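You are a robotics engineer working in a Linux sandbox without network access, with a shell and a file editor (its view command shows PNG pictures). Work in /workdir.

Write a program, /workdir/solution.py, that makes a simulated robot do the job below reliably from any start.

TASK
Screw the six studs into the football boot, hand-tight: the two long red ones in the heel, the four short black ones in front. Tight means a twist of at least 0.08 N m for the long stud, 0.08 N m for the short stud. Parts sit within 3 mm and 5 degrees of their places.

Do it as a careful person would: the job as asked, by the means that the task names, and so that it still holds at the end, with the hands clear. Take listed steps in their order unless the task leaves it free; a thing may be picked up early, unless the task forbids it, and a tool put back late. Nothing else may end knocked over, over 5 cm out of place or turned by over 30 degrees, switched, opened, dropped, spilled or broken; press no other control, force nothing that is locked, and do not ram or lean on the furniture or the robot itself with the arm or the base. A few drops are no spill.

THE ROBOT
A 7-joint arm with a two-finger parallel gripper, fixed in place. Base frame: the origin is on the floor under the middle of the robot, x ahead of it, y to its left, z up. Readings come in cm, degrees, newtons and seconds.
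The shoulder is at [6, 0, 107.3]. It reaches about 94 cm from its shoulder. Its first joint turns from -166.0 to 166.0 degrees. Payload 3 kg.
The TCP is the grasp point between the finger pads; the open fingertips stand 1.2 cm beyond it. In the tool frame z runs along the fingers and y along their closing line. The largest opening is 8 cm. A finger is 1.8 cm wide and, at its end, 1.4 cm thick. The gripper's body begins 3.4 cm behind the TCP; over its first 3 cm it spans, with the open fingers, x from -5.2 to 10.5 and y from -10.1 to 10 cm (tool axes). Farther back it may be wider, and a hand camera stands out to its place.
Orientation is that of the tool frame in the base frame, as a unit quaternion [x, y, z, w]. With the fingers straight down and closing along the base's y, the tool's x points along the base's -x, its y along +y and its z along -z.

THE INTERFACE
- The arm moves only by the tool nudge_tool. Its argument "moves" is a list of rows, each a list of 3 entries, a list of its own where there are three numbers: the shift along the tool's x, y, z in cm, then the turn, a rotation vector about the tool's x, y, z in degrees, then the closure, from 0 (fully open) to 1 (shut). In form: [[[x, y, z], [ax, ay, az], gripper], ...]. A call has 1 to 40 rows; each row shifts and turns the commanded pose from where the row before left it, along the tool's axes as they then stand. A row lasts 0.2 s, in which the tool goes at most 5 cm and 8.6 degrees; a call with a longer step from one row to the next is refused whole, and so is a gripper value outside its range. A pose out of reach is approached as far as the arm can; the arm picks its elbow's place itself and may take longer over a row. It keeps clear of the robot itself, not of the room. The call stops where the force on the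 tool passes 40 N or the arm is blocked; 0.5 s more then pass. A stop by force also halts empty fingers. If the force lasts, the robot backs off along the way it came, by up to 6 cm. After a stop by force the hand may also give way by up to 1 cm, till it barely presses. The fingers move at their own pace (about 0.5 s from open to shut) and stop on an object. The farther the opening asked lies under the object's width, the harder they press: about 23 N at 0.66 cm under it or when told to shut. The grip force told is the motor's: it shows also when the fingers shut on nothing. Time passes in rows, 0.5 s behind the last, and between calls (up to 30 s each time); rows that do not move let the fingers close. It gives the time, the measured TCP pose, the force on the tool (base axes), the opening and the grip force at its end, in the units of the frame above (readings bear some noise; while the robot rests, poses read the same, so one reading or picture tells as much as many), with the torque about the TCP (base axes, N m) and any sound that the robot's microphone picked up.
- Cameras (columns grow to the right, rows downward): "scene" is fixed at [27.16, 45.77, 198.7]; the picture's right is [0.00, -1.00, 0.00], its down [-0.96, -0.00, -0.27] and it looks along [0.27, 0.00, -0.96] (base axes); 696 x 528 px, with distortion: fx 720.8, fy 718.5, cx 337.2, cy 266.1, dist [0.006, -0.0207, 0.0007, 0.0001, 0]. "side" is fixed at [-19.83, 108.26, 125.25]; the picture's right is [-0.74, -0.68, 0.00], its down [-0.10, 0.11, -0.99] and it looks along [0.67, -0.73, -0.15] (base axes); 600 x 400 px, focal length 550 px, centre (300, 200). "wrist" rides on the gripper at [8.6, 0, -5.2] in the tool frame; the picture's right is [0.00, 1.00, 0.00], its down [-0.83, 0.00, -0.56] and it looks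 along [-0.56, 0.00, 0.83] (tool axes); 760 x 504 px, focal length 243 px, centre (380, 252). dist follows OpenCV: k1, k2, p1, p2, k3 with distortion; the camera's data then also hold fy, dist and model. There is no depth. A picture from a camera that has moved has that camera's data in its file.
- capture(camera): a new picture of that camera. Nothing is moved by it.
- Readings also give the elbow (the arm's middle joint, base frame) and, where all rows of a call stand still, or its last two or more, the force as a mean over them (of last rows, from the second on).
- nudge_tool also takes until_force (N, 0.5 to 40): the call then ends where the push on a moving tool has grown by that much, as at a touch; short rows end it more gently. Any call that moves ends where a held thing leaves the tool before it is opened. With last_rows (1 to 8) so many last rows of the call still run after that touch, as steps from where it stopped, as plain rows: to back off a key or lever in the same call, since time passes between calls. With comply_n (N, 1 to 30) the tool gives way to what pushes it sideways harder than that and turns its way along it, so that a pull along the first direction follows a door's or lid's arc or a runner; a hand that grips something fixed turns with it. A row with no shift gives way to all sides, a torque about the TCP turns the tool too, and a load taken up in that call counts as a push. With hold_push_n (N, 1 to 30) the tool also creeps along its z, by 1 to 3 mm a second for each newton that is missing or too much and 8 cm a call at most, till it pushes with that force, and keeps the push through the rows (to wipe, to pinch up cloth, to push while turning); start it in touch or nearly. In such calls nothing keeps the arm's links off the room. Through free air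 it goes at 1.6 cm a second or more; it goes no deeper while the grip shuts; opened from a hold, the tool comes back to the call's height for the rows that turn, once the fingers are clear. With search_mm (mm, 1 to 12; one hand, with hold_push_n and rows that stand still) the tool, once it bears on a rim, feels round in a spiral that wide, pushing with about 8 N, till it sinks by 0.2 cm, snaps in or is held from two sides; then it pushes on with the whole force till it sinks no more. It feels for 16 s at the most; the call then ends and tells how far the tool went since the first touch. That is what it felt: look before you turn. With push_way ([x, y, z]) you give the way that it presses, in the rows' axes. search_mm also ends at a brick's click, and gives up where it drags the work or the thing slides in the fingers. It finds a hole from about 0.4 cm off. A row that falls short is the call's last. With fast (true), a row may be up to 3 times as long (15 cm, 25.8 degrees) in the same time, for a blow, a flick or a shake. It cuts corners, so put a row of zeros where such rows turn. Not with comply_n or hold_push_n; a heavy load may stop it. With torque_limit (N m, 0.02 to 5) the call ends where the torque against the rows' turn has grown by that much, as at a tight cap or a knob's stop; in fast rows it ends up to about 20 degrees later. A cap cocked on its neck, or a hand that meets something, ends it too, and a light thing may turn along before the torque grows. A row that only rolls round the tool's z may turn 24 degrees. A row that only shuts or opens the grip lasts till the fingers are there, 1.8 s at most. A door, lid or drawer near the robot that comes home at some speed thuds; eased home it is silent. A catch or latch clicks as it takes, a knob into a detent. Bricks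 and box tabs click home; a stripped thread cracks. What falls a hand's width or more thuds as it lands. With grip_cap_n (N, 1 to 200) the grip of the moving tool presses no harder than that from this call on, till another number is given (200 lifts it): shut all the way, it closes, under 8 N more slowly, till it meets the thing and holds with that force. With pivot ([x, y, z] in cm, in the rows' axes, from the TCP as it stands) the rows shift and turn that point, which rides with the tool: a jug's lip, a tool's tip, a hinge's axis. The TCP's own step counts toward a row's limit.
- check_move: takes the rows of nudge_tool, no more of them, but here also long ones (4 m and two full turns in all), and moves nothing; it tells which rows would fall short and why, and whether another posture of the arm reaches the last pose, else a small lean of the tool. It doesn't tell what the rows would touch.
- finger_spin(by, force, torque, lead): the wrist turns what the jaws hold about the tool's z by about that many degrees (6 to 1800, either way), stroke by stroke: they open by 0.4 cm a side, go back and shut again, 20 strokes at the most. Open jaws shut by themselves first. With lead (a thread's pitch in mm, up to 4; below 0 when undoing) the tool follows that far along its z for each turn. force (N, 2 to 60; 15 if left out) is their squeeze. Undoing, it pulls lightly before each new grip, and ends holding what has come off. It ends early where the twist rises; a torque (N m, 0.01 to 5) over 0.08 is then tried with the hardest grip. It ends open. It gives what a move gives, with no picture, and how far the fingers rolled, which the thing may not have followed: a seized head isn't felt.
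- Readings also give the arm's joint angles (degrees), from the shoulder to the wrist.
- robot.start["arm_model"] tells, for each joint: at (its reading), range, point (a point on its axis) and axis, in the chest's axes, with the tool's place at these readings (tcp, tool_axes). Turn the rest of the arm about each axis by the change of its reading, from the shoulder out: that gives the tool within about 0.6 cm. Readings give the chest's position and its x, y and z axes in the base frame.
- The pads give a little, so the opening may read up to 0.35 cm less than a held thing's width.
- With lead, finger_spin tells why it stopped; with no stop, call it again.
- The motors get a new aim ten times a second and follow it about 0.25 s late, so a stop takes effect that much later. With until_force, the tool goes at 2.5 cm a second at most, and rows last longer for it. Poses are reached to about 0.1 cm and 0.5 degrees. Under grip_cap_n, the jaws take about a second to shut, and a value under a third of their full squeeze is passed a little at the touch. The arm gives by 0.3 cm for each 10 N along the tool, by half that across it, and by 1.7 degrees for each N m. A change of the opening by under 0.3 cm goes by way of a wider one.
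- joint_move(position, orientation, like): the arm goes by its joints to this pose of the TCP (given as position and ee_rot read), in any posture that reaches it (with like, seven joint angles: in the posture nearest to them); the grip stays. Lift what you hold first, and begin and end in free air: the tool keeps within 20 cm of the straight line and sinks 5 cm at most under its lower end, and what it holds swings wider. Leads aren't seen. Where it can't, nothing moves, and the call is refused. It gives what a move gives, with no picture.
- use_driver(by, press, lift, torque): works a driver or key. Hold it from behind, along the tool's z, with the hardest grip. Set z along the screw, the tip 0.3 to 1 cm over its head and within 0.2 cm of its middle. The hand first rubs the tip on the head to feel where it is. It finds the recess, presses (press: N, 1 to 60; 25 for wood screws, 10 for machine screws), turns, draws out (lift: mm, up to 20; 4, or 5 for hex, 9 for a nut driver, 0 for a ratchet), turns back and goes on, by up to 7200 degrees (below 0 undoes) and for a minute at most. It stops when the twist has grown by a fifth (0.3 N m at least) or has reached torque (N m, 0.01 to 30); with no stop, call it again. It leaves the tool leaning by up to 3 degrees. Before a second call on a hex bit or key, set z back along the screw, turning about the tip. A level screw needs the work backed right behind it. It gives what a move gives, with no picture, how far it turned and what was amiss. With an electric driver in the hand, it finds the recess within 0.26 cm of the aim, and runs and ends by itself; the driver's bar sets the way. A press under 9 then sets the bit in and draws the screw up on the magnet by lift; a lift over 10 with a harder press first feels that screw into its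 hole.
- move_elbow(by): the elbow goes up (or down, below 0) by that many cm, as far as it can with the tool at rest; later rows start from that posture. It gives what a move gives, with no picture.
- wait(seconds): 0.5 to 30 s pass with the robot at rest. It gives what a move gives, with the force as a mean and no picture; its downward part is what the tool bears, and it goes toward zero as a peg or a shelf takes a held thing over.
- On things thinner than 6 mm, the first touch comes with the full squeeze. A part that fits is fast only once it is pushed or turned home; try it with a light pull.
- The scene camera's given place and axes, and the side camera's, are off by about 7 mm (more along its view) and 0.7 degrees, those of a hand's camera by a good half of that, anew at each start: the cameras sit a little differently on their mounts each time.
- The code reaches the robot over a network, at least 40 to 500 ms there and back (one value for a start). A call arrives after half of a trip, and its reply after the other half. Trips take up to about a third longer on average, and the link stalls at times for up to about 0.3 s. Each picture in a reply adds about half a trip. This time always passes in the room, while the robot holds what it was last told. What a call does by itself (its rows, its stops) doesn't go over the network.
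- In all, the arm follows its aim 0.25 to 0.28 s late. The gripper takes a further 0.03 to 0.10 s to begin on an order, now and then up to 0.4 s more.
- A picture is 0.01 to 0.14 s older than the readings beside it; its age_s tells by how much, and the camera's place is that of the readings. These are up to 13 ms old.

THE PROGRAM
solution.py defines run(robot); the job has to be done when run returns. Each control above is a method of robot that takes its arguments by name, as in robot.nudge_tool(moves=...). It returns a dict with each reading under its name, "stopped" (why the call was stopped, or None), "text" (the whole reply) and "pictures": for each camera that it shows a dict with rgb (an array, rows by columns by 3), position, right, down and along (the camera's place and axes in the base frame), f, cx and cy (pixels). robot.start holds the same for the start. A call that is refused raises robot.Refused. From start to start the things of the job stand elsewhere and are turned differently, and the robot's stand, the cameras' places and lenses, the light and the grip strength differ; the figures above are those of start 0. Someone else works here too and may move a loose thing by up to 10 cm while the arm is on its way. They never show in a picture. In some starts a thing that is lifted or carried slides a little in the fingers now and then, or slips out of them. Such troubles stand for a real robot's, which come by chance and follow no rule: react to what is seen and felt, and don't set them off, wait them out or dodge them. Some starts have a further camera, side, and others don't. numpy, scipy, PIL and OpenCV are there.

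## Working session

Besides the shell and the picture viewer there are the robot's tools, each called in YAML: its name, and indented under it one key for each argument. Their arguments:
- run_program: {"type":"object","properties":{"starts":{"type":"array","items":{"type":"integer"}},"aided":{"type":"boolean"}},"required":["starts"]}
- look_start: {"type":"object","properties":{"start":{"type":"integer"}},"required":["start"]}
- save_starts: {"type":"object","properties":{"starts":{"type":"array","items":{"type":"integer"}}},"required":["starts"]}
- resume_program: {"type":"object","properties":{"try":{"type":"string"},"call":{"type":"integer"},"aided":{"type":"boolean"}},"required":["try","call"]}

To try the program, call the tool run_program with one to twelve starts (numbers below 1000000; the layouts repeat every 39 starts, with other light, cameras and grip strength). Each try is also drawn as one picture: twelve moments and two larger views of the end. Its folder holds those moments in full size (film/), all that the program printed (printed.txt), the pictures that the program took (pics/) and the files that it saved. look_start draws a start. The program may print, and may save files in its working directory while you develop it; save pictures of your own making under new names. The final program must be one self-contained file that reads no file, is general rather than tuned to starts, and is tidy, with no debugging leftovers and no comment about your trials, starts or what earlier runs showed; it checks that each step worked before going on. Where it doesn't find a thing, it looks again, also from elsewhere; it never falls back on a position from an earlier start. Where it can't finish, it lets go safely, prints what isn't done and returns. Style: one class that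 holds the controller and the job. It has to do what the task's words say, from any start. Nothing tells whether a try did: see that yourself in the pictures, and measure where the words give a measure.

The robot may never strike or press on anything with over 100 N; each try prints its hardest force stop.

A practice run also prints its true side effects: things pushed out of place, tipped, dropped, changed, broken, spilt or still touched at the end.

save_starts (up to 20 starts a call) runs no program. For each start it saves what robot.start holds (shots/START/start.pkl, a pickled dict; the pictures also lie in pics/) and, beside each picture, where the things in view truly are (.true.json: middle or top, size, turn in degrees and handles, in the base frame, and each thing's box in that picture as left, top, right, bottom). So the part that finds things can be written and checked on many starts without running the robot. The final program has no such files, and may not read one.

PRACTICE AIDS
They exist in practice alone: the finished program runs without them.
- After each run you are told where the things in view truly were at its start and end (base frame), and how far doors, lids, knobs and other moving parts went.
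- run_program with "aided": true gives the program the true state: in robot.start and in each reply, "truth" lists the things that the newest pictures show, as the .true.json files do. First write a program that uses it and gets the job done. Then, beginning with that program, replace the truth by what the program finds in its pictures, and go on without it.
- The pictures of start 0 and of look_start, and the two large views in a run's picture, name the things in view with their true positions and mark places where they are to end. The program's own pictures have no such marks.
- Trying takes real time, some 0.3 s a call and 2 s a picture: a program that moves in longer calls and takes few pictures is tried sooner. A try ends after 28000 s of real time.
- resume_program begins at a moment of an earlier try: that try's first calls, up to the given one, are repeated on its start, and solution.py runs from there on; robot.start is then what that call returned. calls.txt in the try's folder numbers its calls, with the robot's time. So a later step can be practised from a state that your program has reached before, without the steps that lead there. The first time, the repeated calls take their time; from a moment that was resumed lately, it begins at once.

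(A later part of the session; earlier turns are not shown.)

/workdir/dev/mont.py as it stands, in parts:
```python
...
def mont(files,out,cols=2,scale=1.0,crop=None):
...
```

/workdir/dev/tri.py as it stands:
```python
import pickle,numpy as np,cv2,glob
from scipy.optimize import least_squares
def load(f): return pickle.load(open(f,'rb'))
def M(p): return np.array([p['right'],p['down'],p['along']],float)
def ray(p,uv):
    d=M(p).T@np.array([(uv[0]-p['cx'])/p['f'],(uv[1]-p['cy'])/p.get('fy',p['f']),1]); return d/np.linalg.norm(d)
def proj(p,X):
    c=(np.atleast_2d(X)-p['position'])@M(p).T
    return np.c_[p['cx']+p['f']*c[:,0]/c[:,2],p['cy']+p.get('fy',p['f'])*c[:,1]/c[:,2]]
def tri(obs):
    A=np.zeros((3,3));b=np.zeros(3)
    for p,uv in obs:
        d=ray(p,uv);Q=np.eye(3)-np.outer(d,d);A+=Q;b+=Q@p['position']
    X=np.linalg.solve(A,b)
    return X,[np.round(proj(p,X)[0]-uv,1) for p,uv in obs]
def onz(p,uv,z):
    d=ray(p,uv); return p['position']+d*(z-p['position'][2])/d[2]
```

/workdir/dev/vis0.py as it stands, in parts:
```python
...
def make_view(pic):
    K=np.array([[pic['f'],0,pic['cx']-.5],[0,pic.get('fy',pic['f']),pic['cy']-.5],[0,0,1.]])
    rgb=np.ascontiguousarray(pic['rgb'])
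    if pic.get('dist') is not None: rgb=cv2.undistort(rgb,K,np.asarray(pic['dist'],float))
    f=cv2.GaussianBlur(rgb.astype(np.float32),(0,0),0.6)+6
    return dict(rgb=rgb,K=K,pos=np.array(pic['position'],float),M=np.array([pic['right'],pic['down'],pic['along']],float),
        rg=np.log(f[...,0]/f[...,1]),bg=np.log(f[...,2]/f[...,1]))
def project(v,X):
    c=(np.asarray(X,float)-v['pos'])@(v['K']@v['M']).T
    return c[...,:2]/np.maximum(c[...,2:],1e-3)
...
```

```bash
cd /workdir; ls runs; cut -c1-900 runs/*_start21/printed.txt
```

```text
003_start0
004_start0
005_start0
006_start0
007_start10
007_start13
007_start21
007_start25
007_start28
007_start30
007_start33
007_start37
{'stopped': None, 'text': 'every row is in reach', 'every row is in reach': '', 'truth': [{'name': 'long stud', 'centre': [50.4, 32.2, 90.9], 'size': [2.0, 2.0, 2.4], 'yaw': 169.0, 'tilt': 96, 'foot_top_z': [89.4, 92.4]}, {'name': 'long stud', 'centre': [75.0, 34.4, 92.3], 'size': [2.0, 2.0, 2.4], 'yaw': -3.0, 'tilt': 0, 'foot_top_z': [91.0, 93.5]}, {'name': 'short stud', 'centre': [38.6, 43.5, 91.0], 'size': [2.0, 2.0, 2.0], 'yaw': 90.0, 'tilt': 0, 'foot_top_z': [90.0, 92.0]}, {'name': 'short stud', 'centre': [60.0, 35.1, 92.0], 'size': [2.0, 2.0, 2.0], 'yaw': -3.0, 'tilt': 0, 'foot_top_z': [91.0, 93.0]}, {'name': 'short stud', 'centre': [65.0, 34.9, 92.0], 'size': [2.0, 2.0, 2.0], 'yaw': -3.0, 'tilt': 0, 'foot_top_z': [91.0, 93.0]}, {'name': 'short stud', 'centre': [70.0, 34.6, 92.0], 'size': [2.0, 2.0, 2.0], 'yaw': -3.0, 'tilt': 0, 'foot_top_z': [91.0, 93.0]}, {'name': 'stud block', '
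{'stopped': None, 'text': 'every row is in reach', 'every row is in reach': '', 'truth': [{'name': 'long stud', 'centre': [50.4, 32.2, 90.9], 'size': [2.0, 2.0, 2.4], 'yaw': 169.0, 'tilt': 96, 'foot_top_z': [89.4, 92.4]}, {'name': 'long stud', 'centre': [75.0, 34.4, 92.3], 'size': [2.0, 2.0, 2.4], 'yaw': -3.0, 'tilt': 0, 'foot_top_z': [91.0, 93.5]}, {'name': 'short stud', 'centre': [38.6, 43.5, 91.0], 'size': [2.0, 2.0, 2.0], 'yaw': 90.0, 'tilt': 0, 'foot_top_z': [90.0, 92.0]}, {'name': 'short stud', 'centre': [60.0, 35.1, 92.0], 'size': [2.0, 2.0, 2.0], 'yaw': -3.0, 'tilt': 0, 'foot_top_z': [91.0, 93.0]}, {'name': 'short stud', 'centre': [65.0, 34.9, 92.0], 'size': [2.0, 2.0, 2.0], 'yaw': -3.0, 'tilt': 0, 'foot_top_z': [91.0, 93.0]}, {'name': 'short stud', 'centre': [70.0, 34.6, 92.0], 'size': [2.0, 2.0, 2.0], 'yaw': -3.0, 'tilt': 0, 'foot_top_z': [91.0, 93.0]}, {'name': 'stud block', '
```

```bash
cd /workdir; ls; ls dev runs | head -80; cat dev/base.py; cat dev/vis0.py
```

```text
dev
pics
runs
shots
solution.py
start0
tmp
dev:
ba.py
base.py
col.py
e1.py
e2.py
e3.py
e4.py
e5.py
handshape.py
lay.py
lay2.py
mont.py
shape.py
tri.py
vis0.py

runs:
003_start0
004_start0
005_start0
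006_start0
007_start10
007_start13
007_start21
007_start25
007_start28
007_start30
007_start33
007_start37
import time, pickle
import numpy as np, cv2
from scipy.spatial.transform import Rotation as Rot

def down(yaw, tilt=0.0):
    """tool pointing down; yaw = direction of tool x (camera side); tilt>0 raises the camera side"""
    a=np.radians(yaw)
    x=np.array([np.cos(a),np.sin(a),0]); z=np.array([0,0,-1.]); y=np.cross(z,x)
    return np.column_stack([x,y,z])@Rot.from_euler('y',tilt,degrees=True).as_matrix()

class X:
    verbose=False
    def __init__(s,robot):
        s.r=robot; s.last=robot.start; s.g=1-robot.start['opening']/8; s.n=0; s.log=[]; s.cp=s.p; s.cR=s.R
    @property
    def p(s): return np.array(s.last['position'],float)
    @property
    def R(s): return Rot.from_quat(s.last['ee_rot']).as_matrix()
    def call(s,name,quiet=False,**k):
        t=time.time()
        r=getattr(s.r,name)(**k)
        if 'position' in r: s.last=r
        if not quiet and s.verbose: print(f'--{name}',{a:b for a,b in k.items() if a!='moves'},f'{time.time()-t:.1f}s',list(r.get('pictures',{})),'|','; '.join(l for l in r['text'].split('\n') if not l.startswith(('chest','elbow','joints allow'))),flush=True)
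        return r
    def rows(s,p,R,g,step=4.,astep=8.,p0=None,R0=None):
        p0=s.cp if p0 is None else p0; R0=s.cR if R0 is None else R0
        rv=Rot.from_matrix(R0.T@R).as_rotvec()
        n=max(1,int(np.ceil(max(np.linalg.norm(p-p0)/step,np.degrees(np.linalg.norm(rv))/astep))))
        out=[]
        for i in range(n):
            Ri=R0@Rot.from_rotvec(rv*i/n).as_matrix()
            out.append([(Ri.T@(p-p0)/n).tolist(),np.degrees(rv/n).tolist(),float(g)])
        return out
    def go(s,p,R=None,g=None,step=4.,astep=8.,**k):
        if g is not None: s.g=g
        p=np.array(p,float); R=s.cR if R is None else R
        rows=s.rows(p,R,s.g,step,astep)
        for i in range(0,len(rows),40): r=s.call('nudge_tool',moves=rows[i:i+40],**k)
        if s.verbose: print('   err',np.round(s.p-p,2),np.round(np.degrees(Rot.from_matrix(s.R@R.T).as_rotvec()),2),r['stopped'])
        s.cp,s.cR=p,R
        return r
    def sync(s): s.cp,s.cR=s.p,s.R
    def grip(s,g,**k):
        s.g=g
        return s.call('nudge_tool',moves=[[[0,0,0],[0,0,0],float(g)]],**k)
    def shot(s,cam='wrist',tag=''):
        r=s.call('capture',camera=cam,quiet=True)
        pic=dict(r['pictures'][cam]); pic['tcp']=s.p; pic['R']=s.R; pic['truth']=r.get('truth'); pic['opening']=s.last['opening']
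        pickle.dump(pic,open(f'x{s.n:03d}_{cam}{tag}.pkl','wb')); s.n+=1
        return pic
    def near(s,p,name='stud'):
        t=[x for x in s.last.get('truth',[]) if x['name'] in('long stud','short stud')]
        return min(t,key=lambda x:np.linalg.norm(np.array(x['centre'])-p)) if t else None
    def st(s,tag=''):
        r=s.last; t=s.near(s.p)
        print(tag,'t',r['clock'],'p',r['position'],'F',r.get('mean force',r['ft_force']),'M',r['moment'],'open',r['opening'],r['grip_force'],'j7',r['joint angles'][6],'|',t and (t['centre'],t['yaw'],t['tilt']),r['stopped'] and r['stopped'][:90],r.get('sound',''),flush=True)
import itertools
import numpy as np, cv2
from scipy.spatial.transform import Rotation as Rot
SOCKETS=np.array([[0,-2.27],[0,2.27],[12.36,-2.85],[12.36,2.94],[18.14,-2.94],[18.14,2.43]])
def make_view(pic):
    K=np.array([[pic['f'],0,pic['cx']-.5],[0,pic.get('fy',pic['f']),pic['cy']-.5],[0,0,1.]])
    rgb=np.ascontiguousarray(pic['rgb'])
    if pic.get('dist') is not None: rgb=cv2.undistort(rgb,K,np.asarray(pic['dist'],float))
    f=cv2.GaussianBlur(rgb.astype(np.float32),(0,0),0.6)+6
    return dict(rgb=rgb,K=K,pos=np.array(pic['position'],float),M=np.array([pic['right'],pic['down'],pic['along']],float),
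        rg=np.log(f[...,0]/f[...,1]),bg=np.log(f[...,2]/f[...,1]))
def project(v,X):
    c=(np.asarray(X,float)-v['pos'])@(v['K']@v['M']).T
    return c[...,:2]/np.maximum(c[...,2:],1e-3)
def rays(v,uv):
    uv=np.asarray(uv,float)
    return np.concatenate([uv,np.ones_like(uv[...,:1])],-1)@np.linalg.inv(v['K']@v['M']).T
def on_level(v,uv,z):
    d=rays(v,uv); return v['pos']+d*(z-v['pos'][2])/np.minimum(d[...,2:],-1e-3)
def ring_pixels(v):
    green=((v['rg']<-0.18)&(v['bg']<-0.1)).astype(np.uint8)
    cs,tree=cv2.findContours(green,cv2.RETR_CCOMP,cv2.CHAIN_APPROX_NONE)
    out=[]
    for c,t in zip(cs,tree[0] if cs else []):
        m=cv2.moments(c)
        if t[3]>=0 and 15<m['m00']<3000 and m['m00']>0.8*cv2.contourArea(cv2.convexHull(c)):
            out.append((np.array([m['m10'],m['m01']])/m['m00'],c[:,0].astype(float)))
    return out
def find_boot(v):
    rings=ring_pixels(v)
    if len(rings)<4: return None
    z0=v['pos'][2]-1
    uv=np.array([r[0] for r in rings]); d=rays(v,uv); ok=d[:,2]<-0.2*np.linalg.norm(d,axis=1)
    rings=[r for r,k in zip(rings,ok) if k]
    q=on_level(v,uv[ok],z0)[:,:2]-v['pos'][:2]; q=q[:,0]+1j*q[:,1]
    size=np.array([np.sqrt(cv2.contourArea((1e3*on_level(v,r[1],z0)[:,:2]).astype(np.float32))/np.pi)/1e3 for r in rings])
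    S=SOCKETS[:,0]+1j*SOCKETS[:,1]; best=None
    for i,j in itertools.permutations(range(len(q)),2):
        for a,b in ((0,5),(1,4),(0,3),(1,2)):
            k=(q[j]-q[i])/(S[b]-S[a])
            if not (0.6<size[i]/abs(k)<1.1 and 0.6<size[j]/abs(k)<1.1): continue
            D=abs((q[i]+k*(S-S[a]))[:,None]-q)/abs(k); hit=D.min(1)<0.4
            if hit.sum()<5: continue
            A=np.c_[S[hit],np.ones(hit.sum())]; t=q[D.argmin(1)[hit]]
            (k,o),*_=np.linalg.lstsq(A,t,rcond=None); e=abs(A@[k,o]-t).mean()/abs(k)
            sc=hit.sum()-e
            if best is None or sc>best[0]:
                h=1/abs(k); best=(sc,np.array([v['pos'][0]+h*o.real,v['pos'][1]+h*o.imag,v['pos'][2]-h]),np.angle(k),e,hit.sum())
    return best
```

```bash
cd /workdir; cat dev/e5.py; cat dev/ba.py; cat dev/mont.py; ls runs/007_start21 runs/007_start21/film; cut -c1-220 runs/007_start21/calls.txt | head -60
```

```text
def run(robot):
    x=X(robot)
    b=None
    for c in ('scene','wrist'):
        b=b or find_boot(make_view(robot.start['pictures'][c]))
    o,a=b[1],b[2]; ex=np.array([np.cos(a),np.sin(a),0]); ey=np.array([-np.sin(a),np.cos(a),0])
    front=np.degrees(a)-90
    def P(u,v,w): return o+u*ex+v*ey+[0,0,w]
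    studs=[t for t in robot.start['truth'] if t['name'] in('long stud','short stud')]
    pickle.dump(dict(o=o,a=a,studs=studs,start=robot.start),open('info.pkl','wb'))
    x.go(P(9,-6,16),down(front)); x.shot(tag='_cal')
    x.go(P(-1,-3,13),down(front-60,-12)); x.shot(tag='_cal')
    x.go(P(9,-1,7),down(front,15)); x.shot(tag='_cal')
    x.go(P(19,-3,13),down(front+60,-12)); x.shot(tag='_cal')
    x.go(P(9,-6,10),down(front))
    for t in studs:
        if t['foot_top_z'][0]>90.9 and t is not studs[3]: continue
        c=np.array(t['centre']); 
        for dx,dy in ((0,-4),(-7,-8),(7,-8)):
            q=c+dx*ex+(dy+8.6)*ey; q[2]=o[2]+5
            v=(q-o)@ey
            if v>3: q-=(v-3)*ey
            x.go(q,down(front)); x.shot(tag='_stud')
    r=robot.check_move(moves=[[[0,0,-3],[0,0,0],0],[[0,0,0],[0,0,170],0],[[-60,0,0],[0,0,0],0]]); print(r)
    r=robot.check_move(moves=[[[0,0,-3],[0,20,0],0]]); print(r)
from tri import *
from scipy.spatial.transform import Rotation as Rot
D='../runs/004_start0/'
P=[load(D+f'x{i:03d}_wrist.pkl') for i in (0,2,4,6,8,10,12,13)]
H0=np.array([[62.93,26.69,100.4],[63.03,32.47,100.4],[63.66,44.8,100.4],[68.31,26.65,100.4],[68.84,32.45,100.4],[68.21,44.73,100.4]])
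def patch(p,c,r=1.8,s=20):
    g=np.arange(-r*s,r*s+1)/s
    U,V=np.meshgrid(g,g)
    uv=proj(p,c+np.c_[U.ravel(),V.ravel(),0*U.ravel()]).astype(np.float32).reshape(*U.shape,2)
    return cv2.remap(p['rgb'],uv[...,0],uv[...,1],cv2.INTER_LINEAR),U,V
obs=[];rows=[]
for i,p in enumerate(P):
    row=[]
    for j,h in enumerate(H0):
        im,U,V=patch(p,h); row.append(im)
        f=im.astype(float); g=(f[...,0]-f[...,1])/(f[...,0]+f[...,1]+1)
        m=(g>-0.1).astype(np.uint8)
        cs,_=cv2.findContours(m,cv2.RETR_EXTERNAL,cv2.CHAIN_APPROX_NONE)
        if not cs: continue
        c=min([c for c in cs if cv2.contourArea(c)>300],key=lambda c:np.linalg.norm(c.mean((0,1))-36))
        mm=cv2.moments(c); 
        if mm['m00']==0: continue
        r=np.sqrt(mm['m00']/np.pi)/20
        if .6<r<.95:
            X=h+[mm['m10']/mm['m00']/20-1.8,mm['m01']/mm['m00']/20-1.8,0]
            obs.append((i,j,proj(p,X)[0],r))
    rows.append(np.hstack(row))
cv2.imwrite('../tmp/a.png',cv2.resize(np.vstack(rows)[:,:,::-1],None,fx=1.6,fy=1.6))
print(len(obs),np.mean([o[3] for o in obs]))
def corr(p,v):
    q=dict(p); m=M(p); q['position']=p['position']+m.T@v[:3]; m2=Rot.from_rotvec(v[3:6]).as_matrix().T@m
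    q['right'],q['down'],q['along']=m2; q['f']=p['f']*(1+v[6]); q['cx']=p['cx']+v[7]; q['cy']=p['cy']+v[8]
    return q
for name,use,pri in [('all',range(8),[.4]*3+[.01]*3+[1e-6,1e-6,1e-6]),('all+f',range(8),[.4]*3+[.01]*3+[.02,1,1]),('all+half',range(8),[.4]*3+[.01]*3+[1e-6,1,1]),('yaw only',[0,1,3,5],[.4]*3+[.01]*3+[1e-6,1e-6,1e-6])]:
    def res(v):
        Q=[corr(p,v[:9]) for p in P]; H=v[9:].reshape(6,3)
        return np.r_[np.concatenate([proj(Q[i],H[j])[0]-uv for i,j,uv,r in obs if i in use])/0.2,v[:9]/pri]
    s=least_squares(res,np.r_[np.zeros(9),H0.ravel()],x_scale='jac')
    v=s.x; print(name,np.round(v[:3],3),np.round(np.degrees(v[3:6]),3),np.round(v[6:9],4),'rms',np.sqrt(np.mean(s.fun[:-9]**2))*.2)
    print(np.round(v[9:].reshape(6,3),3))
    C=np.linalg.inv(s.jac.T@s.jac); print(np.round(np.sqrt(np.diag(C))[:12],4))
import sys,cv2,numpy as np
def mont(files,out,cols=2,scale=1.0,crop=None):
    ims=[]
    for f in files:
        im=cv2.imread(f) if isinstance(f,str) else f
        if crop: im=im[crop[1]:crop[3],crop[0]:crop[2]]
        im=cv2.resize(im,None,fx=scale,fy=scale,interpolation=cv2.INTER_CUBIC if scale>1 else cv2.INTER_AREA)
        if isinstance(f,str): cv2.putText(im,f.split('/')[-1][:-4],(4,16),0,0.5,(0,255,255),1)
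        ims.append(im)
    H=max(i.shape[0] for i in ims); W=max(i.shape[1] for i in ims)
    ims=[cv2.copyMakeBorder(i,0,H-i.shape[0]+2,0,W-i.shape[1]+2,cv2.BORDER_CONSTANT) for i in ims]
    while len(ims)%cols: ims.append(ims[0]*0)
    cv2.imwrite(out,np.vstack([np.hstack(ims[i:i+cols]) for i in range(0,len(ims),cols)]))
if __name__=='__main__':
    out,cols,scale,crop=sys.argv[1:5]
    mont(sys.argv[5:],out,int(cols),float(scale),None if crop=='-' else list(map(int,crop.split(','))))
runs/007_start21:
calls.txt
film
film.png
info.pkl
pics
printed.txt
solution.py
x000_wrist_cal.pkl
x001_wrist_cal.pkl
x002_wrist_cal.pkl
x003_wrist_cal.pkl
x004_wrist_stud.pkl
x005_wrist_stud.pkl
x006_wrist_stud.pkl
x007_wrist_stud.pkl
x008_wrist_stud.pkl
x009_wrist_stud.pkl
x010_wrist_stud.pkl
x011_wrist_stud.pkl
x012_wrist_stud.pkl

runs/007_start21/film:
00_0s.png
01_6s.png
02_6s.png
03_12s.png
04_12s.png
05_18s.png
06_18s.png
07_25s.png
08_25s.png
09_31s.png
10_31s.png
11_34s.png
1 3.5 s nudge_tool
2 3.7 s capture
3 6.3 s nudge_tool
4 6.6 s capture
5 9.3 s nudge_tool
6 9.6 s capture
7 11.9 s nudge_tool
8 12.2 s capture
9 15.0 s nudge_tool
10 16.4 s nudge_tool
11 16.6 s capture
12 18.2 s nudge_tool
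13 18.5 s capture
14 20.2 s nudge_tool
15 20.6 s capture
16 22.6 s nudge_tool
17 22.9 s capture
18 24.5 s nudge_tool
19 24.8 s capture
20 26.5 s nudge_tool
21 26.8 s capture
22 28.5 s nudge_tool
23 28.8 s capture
24 30.5 s nudge_tool
25 30.8 s capture
26 32.5 s nudge_tool
27 32.8 s capture
28 33.2 s check_move
29 33.6 s check_move
```

View /workdir/runs/007_start21/film.png

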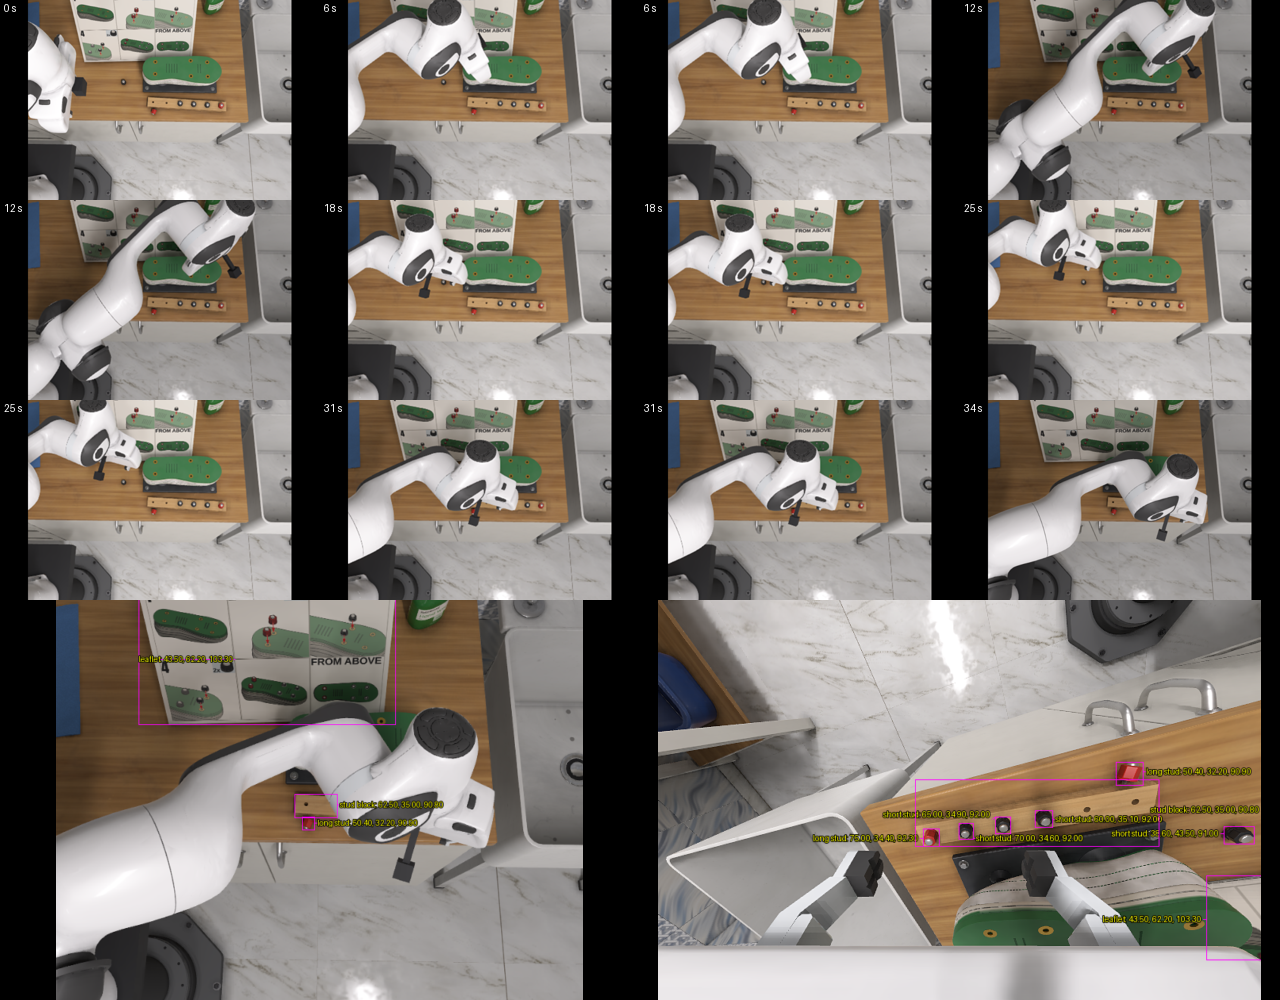

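```bash
cd /workdir; cut -c1-400 runs/007_start21/printed.txt | head; python3 - <<'E'
import pickle,numpy as np,glob
for s in (21,):
    i=pickle.load(open(f'runs/007_start{s}/info.pkl','rb'))
    print(i['o'],np.degrees(i['a']),i['start']['position'],i['start']['joint angles'])
    for f in sorted(glob.glob(f'runs/007_start{s}/x*.pkl')):
        p=pickle.load(open(f,'rb')); print(f[-20:],p['tcp'],np.round(p['R'][:,2],2))
    print(i['studs'][0])
    print(i['start']['arm_model'])
E
```

```text
{'stopped': None, 'text': 'every row is in reach', 'every row is in reach': '', 'truth': [{'name': 'long stud', 'centre': [50.4, 32.2, 90.9], 'size': [2.0, 2.0, 2.4], 'yaw': 169.0, 'tilt': 96, 'foot_top_z': [89.4, 92.4]}, {'name': 'long stud', 'centre': [75.0, 34.4, 92.3], 'size': [2.0, 2.0, 2.4], 'yaw': -3.0, 'tilt': 0, 'foot_top_z': [91.0, 93.5]}, {'name': 'short stud', 'centre': [38.6, 43.5, 91
{'stopped': None, 'text': 'every row is in reach', 'every row is in reach': '', 'truth': [{'name': 'long stud', 'centre': [50.4, 32.2, 90.9], 'size': [2.0, 2.0, 2.4], 'yaw': 169.0, 'tilt': 96, 'foot_top_z': [89.4, 92.4]}, {'name': 'long stud', 'centre': [75.0, 34.4, 92.3], 'size': [2.0, 2.0, 2.4], 'yaw': -3.0, 'tilt': 0, 'foot_top_z': [91.0, 93.5]}, {'name': 'short stud', 'centre': [38.6, 43.5, 91
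[ 50.59915911  46.61887852 100.31510303] 0.47562817615973685 [30.01, 27.43, 125.08] [43.0, -34.1, 4.1, 124.9, 2.3, 89.2, 46.4]
1/x000_wrist_cal.pkl [ 59.55  40.57 116.3 ] [ 0. -0. -1.]
1/x001_wrist_cal.pkl [ 49.57  43.51 113.39] [ 0.18  0.1  -0.98]
1/x002_wrist_cal.pkl [ 59.61  45.69 107.39] [ 0.   -0.26 -0.97]
1/x003_wrist_cal.pkl [ 66.43  44.2  111.39] [-0.08  0.01 -1.  ]
/x004_wrist_stud.pkl [ 46.4   42.47 102.  ] [ 0.06 -0.14 -0.99]
/x005_wrist_stud.pkl [ 38.67  40.7  102.16] [ 0.06 -0.14 -0.99]
/x006_wrist_stud.pkl [ 51.8   36.73 103.84] [ 0.06 -0.14 -0.99]
/x007_wrist_stud.pkl [ 44.56  48.1  101.72] [ 0.07 -0.15 -0.99]
/x008_wrist_stud.pkl [ 36.53  46.52 101.36] [ 0.07 -0.15 -0.99]
/x009_wrist_stud.pkl [ 49.89  42.16 102.88] [ 0.06 -0.15 -0.99]
/x010_wrist_stud.pkl [ 62.13  33.44 105.05] [ 0.06 -0.15 -0.99]
/x011_wrist_stud.pkl [ 54.02  31.8  104.83] [ 0.07 -0.15 -0.99]
/x012_wrist_stud.pkl [ 67.32  27.58 106.26] [ 0.06 -0.15 -0.99]
{'name': 'long stud', 'centre': [50.4, 32.2, 90.9], 'size': [2.0, 2.0, 2.4], 'yaw': 169.0, 'tilt': 96, 'foot_top_z': [89.4, 92.4]}
{'at': [42.97, -34.15, 4.13, 124.86, 2.32, 89.23, 46.37], 'range': [[-164.0, 164.0], [-99.0, 99.0], [-164.0, 164.0], [6.0, 174.0], [-164.0, 164.0], [-33.0, 179.0], [-209.0, 119.0]], 'point': [[6.0, 0.0, 0.0], [6.0, 0.0, 0.0], [-6.98, -12.09, 26.15], [-2.4, -7.01, 30.77], [23.93, 21.08, 38.49], [23.93, 21.08, 38.49], [30.01, 27.45, 27.79]], 'axis': [[0.0, 0.0, 1.0], [-0.6816, 0.7317, 0.0], [-0.4107, -0.3826, 0.8276], [-0.7234, 0.6892, -0.0404], [0.6901, 0.7236, -0.0136], [-0.7237, 0.6902, 0.0001], [-0.0002, -0.0001, -1.0]], 'slides': [False, False, False, False, False, False, False], 'tcp': [30.0, 27.45, 17.79], 'tool_axes': [[-1.0, 0.0002, 0.0002], [0.0002, 1.0, -0.0001], [-0.0002, -0.0001, -1.0]]}
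```

```bash
cd /workdir; ls shots/21/pics runs/007_start21/pics | head -30; python3 - <<'E'
import json,glob
for f in glob.glob('shots/21/pics/*.true.json'):
    d=json.load(open(f))
    print(f)
    for t in (d if isinstance(d,list) else d.get('things',d)):
        print('  ',{k:v for k,v in t.items() if k!='box'})
E
python3 dev/mont.py tmp/a.png 2 1 - runs/007_start21/film/03_12s.png runs/007_start21/film/01_6s.png shots/21/pics/*.png
```

```text
runs/007_start21/pics:
000_scene.json
000_scene.png
000_side.json
000_side.png
000_wrist.json
000_wrist.png
002_wrist.json
002_wrist.png
005_wrist.json
005_wrist.png
007_wrist.json
007_wrist.png
010_wrist.json
010_wrist.png
013_wrist.json
013_wrist.png
016_wrist.json
016_wrist.png
018_wrist.json
018_wrist.png
020_wrist.json
020_wrist.png
023_wrist.json
023_wrist.png
025_wrist.json
025_wrist.png
027_wrist.json
027_wrist.png
030_wrist.json
shots/21/pics/000_wrist.true.json
   {'name': 'long stud', 'centre': [50.4, 32.2, 90.9], 'size': [2.0, 2.0, 2.4], 'yaw': 169.0, 'tilt': 96, 'foot_top_z': [89.4, 92.4]}
   {'name': 'long stud', 'centre': [75.0, 34.4, 92.3], 'size': [2.0, 2.0, 2.4], 'yaw': -3.0, 'tilt': 0, 'foot_top_z': [91.0, 93.5]}
   {'name': 'short stud', 'centre': [38.6, 43.5, 91.0], 'size': [2.0, 2.0, 2.0], 'yaw': 90.0, 'tilt': 0, 'foot_top_z': [90.0, 92.0]}
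   {'name': 'short stud', 'centre': [60.0, 35.1, 92.0], 'size': [2.0, 2.0, 2.0], 'yaw': -3.0, 'tilt': 0, 'foot_top_z': [91.0, 93.0]}
   {'name': 'short stud', 'centre': [65.0, 34.9, 92.0], 'size': [2.0, 2.0, 2.0], 'yaw': -3.0, 'tilt': 0, 'foot_top_z': [91.0, 93.0]}
   {'name': 'short stud', 'centre': [70.0, 34.6, 92.0], 'size': [2.0, 2.0, 2.0], 'yaw': -3.0, 'tilt': 0, 'foot_top_z': [91.0, 93.0]}
shots/21/pics/000_side.true.json
   {'name': 'long stud', 'centre': [50.4, 32.2, 90.9], 'size': [2.0, 2.0, 2.4], 'yaw': 169.0, 'tilt': 96, 'foot_top_z': [89.4, 92.4]}
   {'name': 'long stud', 'centre': [75.0, 34.4, 92.3], 'size': [2.0, 2.0, 2.4], 'yaw': -3.0, 'tilt': 0, 'foot_top_z': [91.0, 93.5]}
   {'name': 'short stud', 'centre': [38.6, 43.5, 91.0], 'size': [2.0, 2.0, 2.0], 'yaw': 90.0, 'tilt': 0, 'foot_top_z': [90.0, 92.0]}
   {'name': 'short stud', 'centre': [60.0, 35.1, 92.0], 'size': [2.0, 2.0, 2.0], 'yaw': -3.0, 'tilt': 0, 'foot_top_z': [91.0, 93.0]}
   {'name': 'short stud', 'centre': [65.0, 34.9, 92.0], 'size': [2.0, 2.0, 2.0], 'yaw': -3.0, 'tilt': 0, 'foot_top_z': [91.0, 93.0]}
   {'name': 'short stud', 'centre': [70.0, 34.6, 92.0], 'size': [2.0, 2.0, 2.0], 'yaw': -3.0, 'tilt': 0, 'foot_top_z': [91.0, 93.0]}
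shots/21/pics/000_scene.true.json
   {'name': 'long stud', 'centre': [50.4, 32.2, 90.9], 'size': [2.0, 2.0, 2.4], 'yaw': 169.0, 'tilt': 96, 'foot_top_z': [89.4, 92.4]}
   {'name': 'long stud', 'centre': [75.0, 34.4, 92.3], 'size': [2.0, 2.0, 2.4], 'yaw': -3.0, 'tilt': 0, 'foot_top_z': [91.0, 93.5]}
   {'name': 'short stud', 'centre': [38.6, 43.5, 91.0], 'size': [2.0, 2.0, 2.0], 'yaw': 90.0, 'tilt': 0, 'foot_top_z': [90.0, 92.0]}
   {'name': 'short stud', 'centre': [60.0, 35.1, 92.0], 'size': [2.0, 2.0, 2.0], 'yaw': -3.0, 'tilt': 0, 'foot_top_z': [91.0, 93.0]}
   {'name': 'short stud', 'centre': [65.0, 34.9, 92.0], 'size': [2.0, 2.0, 2.0], 'yaw': -3.0, 'tilt': 0, 'foot_top_z': [91.0, 93.0]}
   {'name': 'short stud', 'centre': [70.0, 34.6, 92.0], 'size': [2.0, 2.0, 2.0], 'yaw': -3.0, 'tilt': 0, 'foot_top_z': [91.0, 93.0]}
```

View /workdir/tmp/a.png

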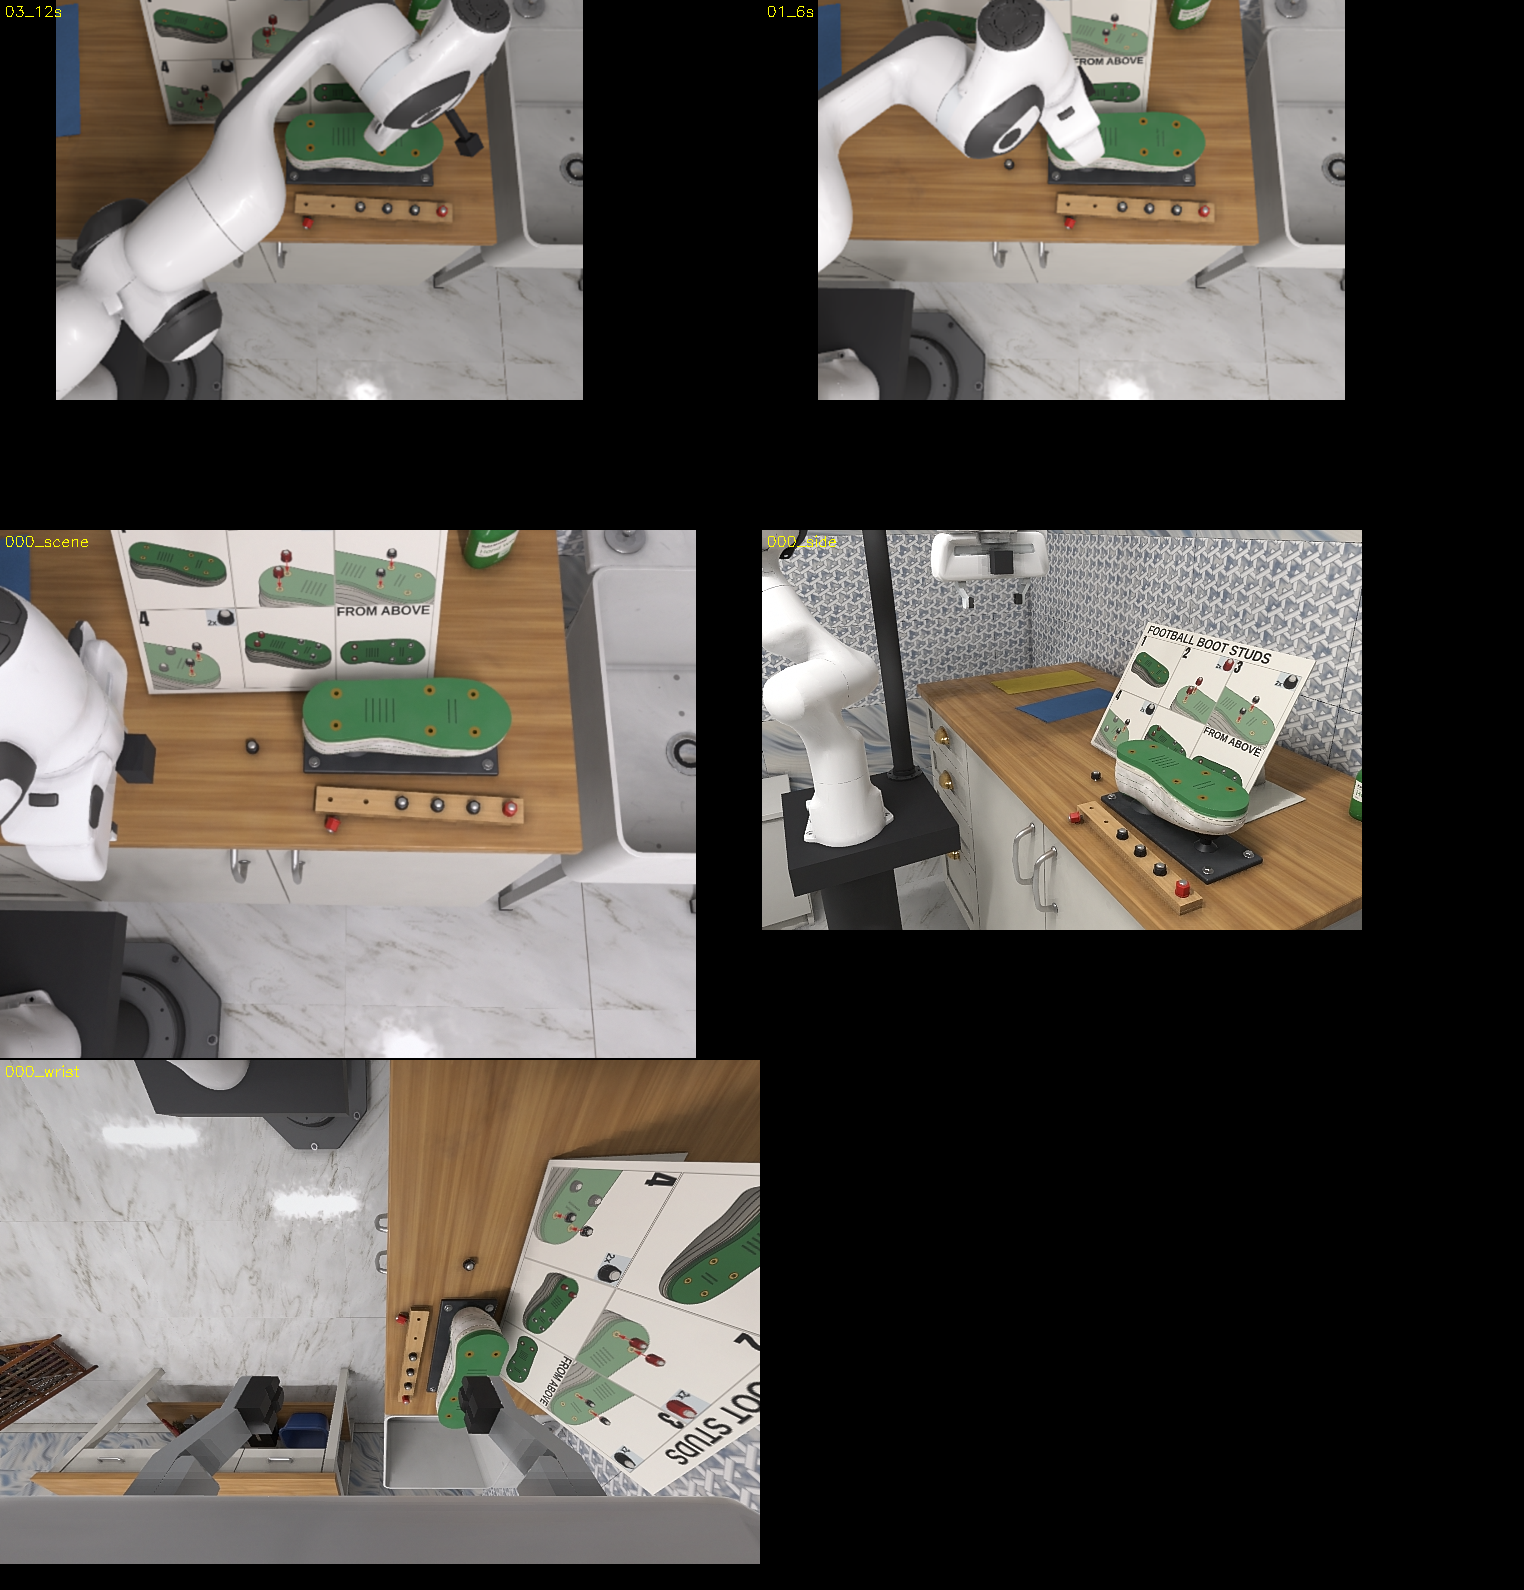

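```bash
cd /workdir; cat dev/shape.py | head -30; cat > dev/look7.py <<'E'
import pickle,glob,sys,numpy as np,cv2
sys.path.insert(0,'dev')
from vis0 import *
from mont import mont
ims=[]
for s in (13,37,30,28,21):
    info=pickle.load(open(f'runs/007_start{s}/info.pkl','rb'))
    fs=sorted(glob.glob(f'runs/007_start{s}/x*_stud.pkl'))
    st=[t for t in info['studs'] if t['foot_top_z'][0]<=90.9 or t is info['studs'][3]]
    for k,t in enumerate(st):
        if t['tilt']==0 and s!=21: continue
        for f in fs[3*k:3*k+3]:
            v=make_view(pickle.load(open(f,'rb'))); u=project(v,t['centre'])
            im=cv2.getRectSubPix(v['rgb'],(64,64),tuple(map(float,u)))[:,:,::-1]
            im=cv2.resize(im,None,fx=3.5,fy=3.5,interpolation=cv2.INTER_CUBIC)
            cv2.putText(im,f"{s} {t['name'][0]} t{t['tilt']} y{t['yaw']:.0f}",(3,14),0,.5,(0,255,255),1); ims.append(im)
mont(ims,'tmp/a.png',6)
E
python3 dev/look7.py
```

```text
from vis0 import *
from lay2 import ortho
import pickle
def cal(f):
    p=pickle.load(open(f,'rb')); v=make_view(p)
    c=np.array([-0.457,-0.137,-0.593]); r=np.radians([0.068,-0.106,-0.222])
    v['pos']=v['pos']+v['M'].T@c; v['M']=Rot.from_rotvec(r).as_matrix().T@v['M']; v['p']=p
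    return v
if __name__=='__main__':
    o=np.array([65.466,44.335]); yaw=np.radians(-90.08)
    def grid(im,rng,s):
        im=im[:,:,::-1].copy()
        for u in range(rng[0],rng[1],2): cv2.line(im,((u-rng[0])*s,0),((u-rng[0])*s,8),(0,255,255)); cv2.putText(im,str(u),((u-rng[0])*s,20),0,.4,(0,255,255))
        for u in range(rng[2],rng[3],2): cv2.line(im,(0,(rng[3]-u)*s),(8,(rng[3]-u)*s),(0,255,255)); cv2.putText(im,str(u),(8,(rng[3]-u)*s),0,.4,(0,255,255))
        return im
    v=cal('../runs/004_start0/x002_wrist.pkl'); rng=(-8,26,-8,8); s=24
    a=ortho(v,o,yaw,100.745,rng,s)
    f=a.astype(float)+6; g=(np.log(f[...,0]/f[...,1])<-0.18).astype(np.uint8)
    c=max(cv2.findContours(g,cv2.RETR_EXTERNAL,cv2.CHAIN_APPROX_NONE)[0],key=cv2.contourArea)
    c=cv2.approxPolyDP(c,2.5,True)[:,0]; print(np.round(np.c_[c[:,0]/s+rng[0],rng[3]-c[:,1]/s],1).tolist())
    v2=cal('../runs/004_start0/x000_wrist.pkl'); v3=cal('../runs/003_start0/x007_wrist.pkl');v4=cal('../runs/003_start0/x005_wrist.pkl')
    ims=[grid(a,rng,s),grid(ortho(v4,o,yaw,91.0,rng,s),rng,s),grid(ortho(v3,o,yaw,91.0,rng,s),rng,s),grid(ortho(cal('../runs/004_start0/x006_wrist.pkl'),o,yaw,91.0,rng,s),rng,s)]
    cv2.imwrite('../tmp/a.png',np.vstack([np.hstack(ims[:2]),np.hstack(ims[2:])]))
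```

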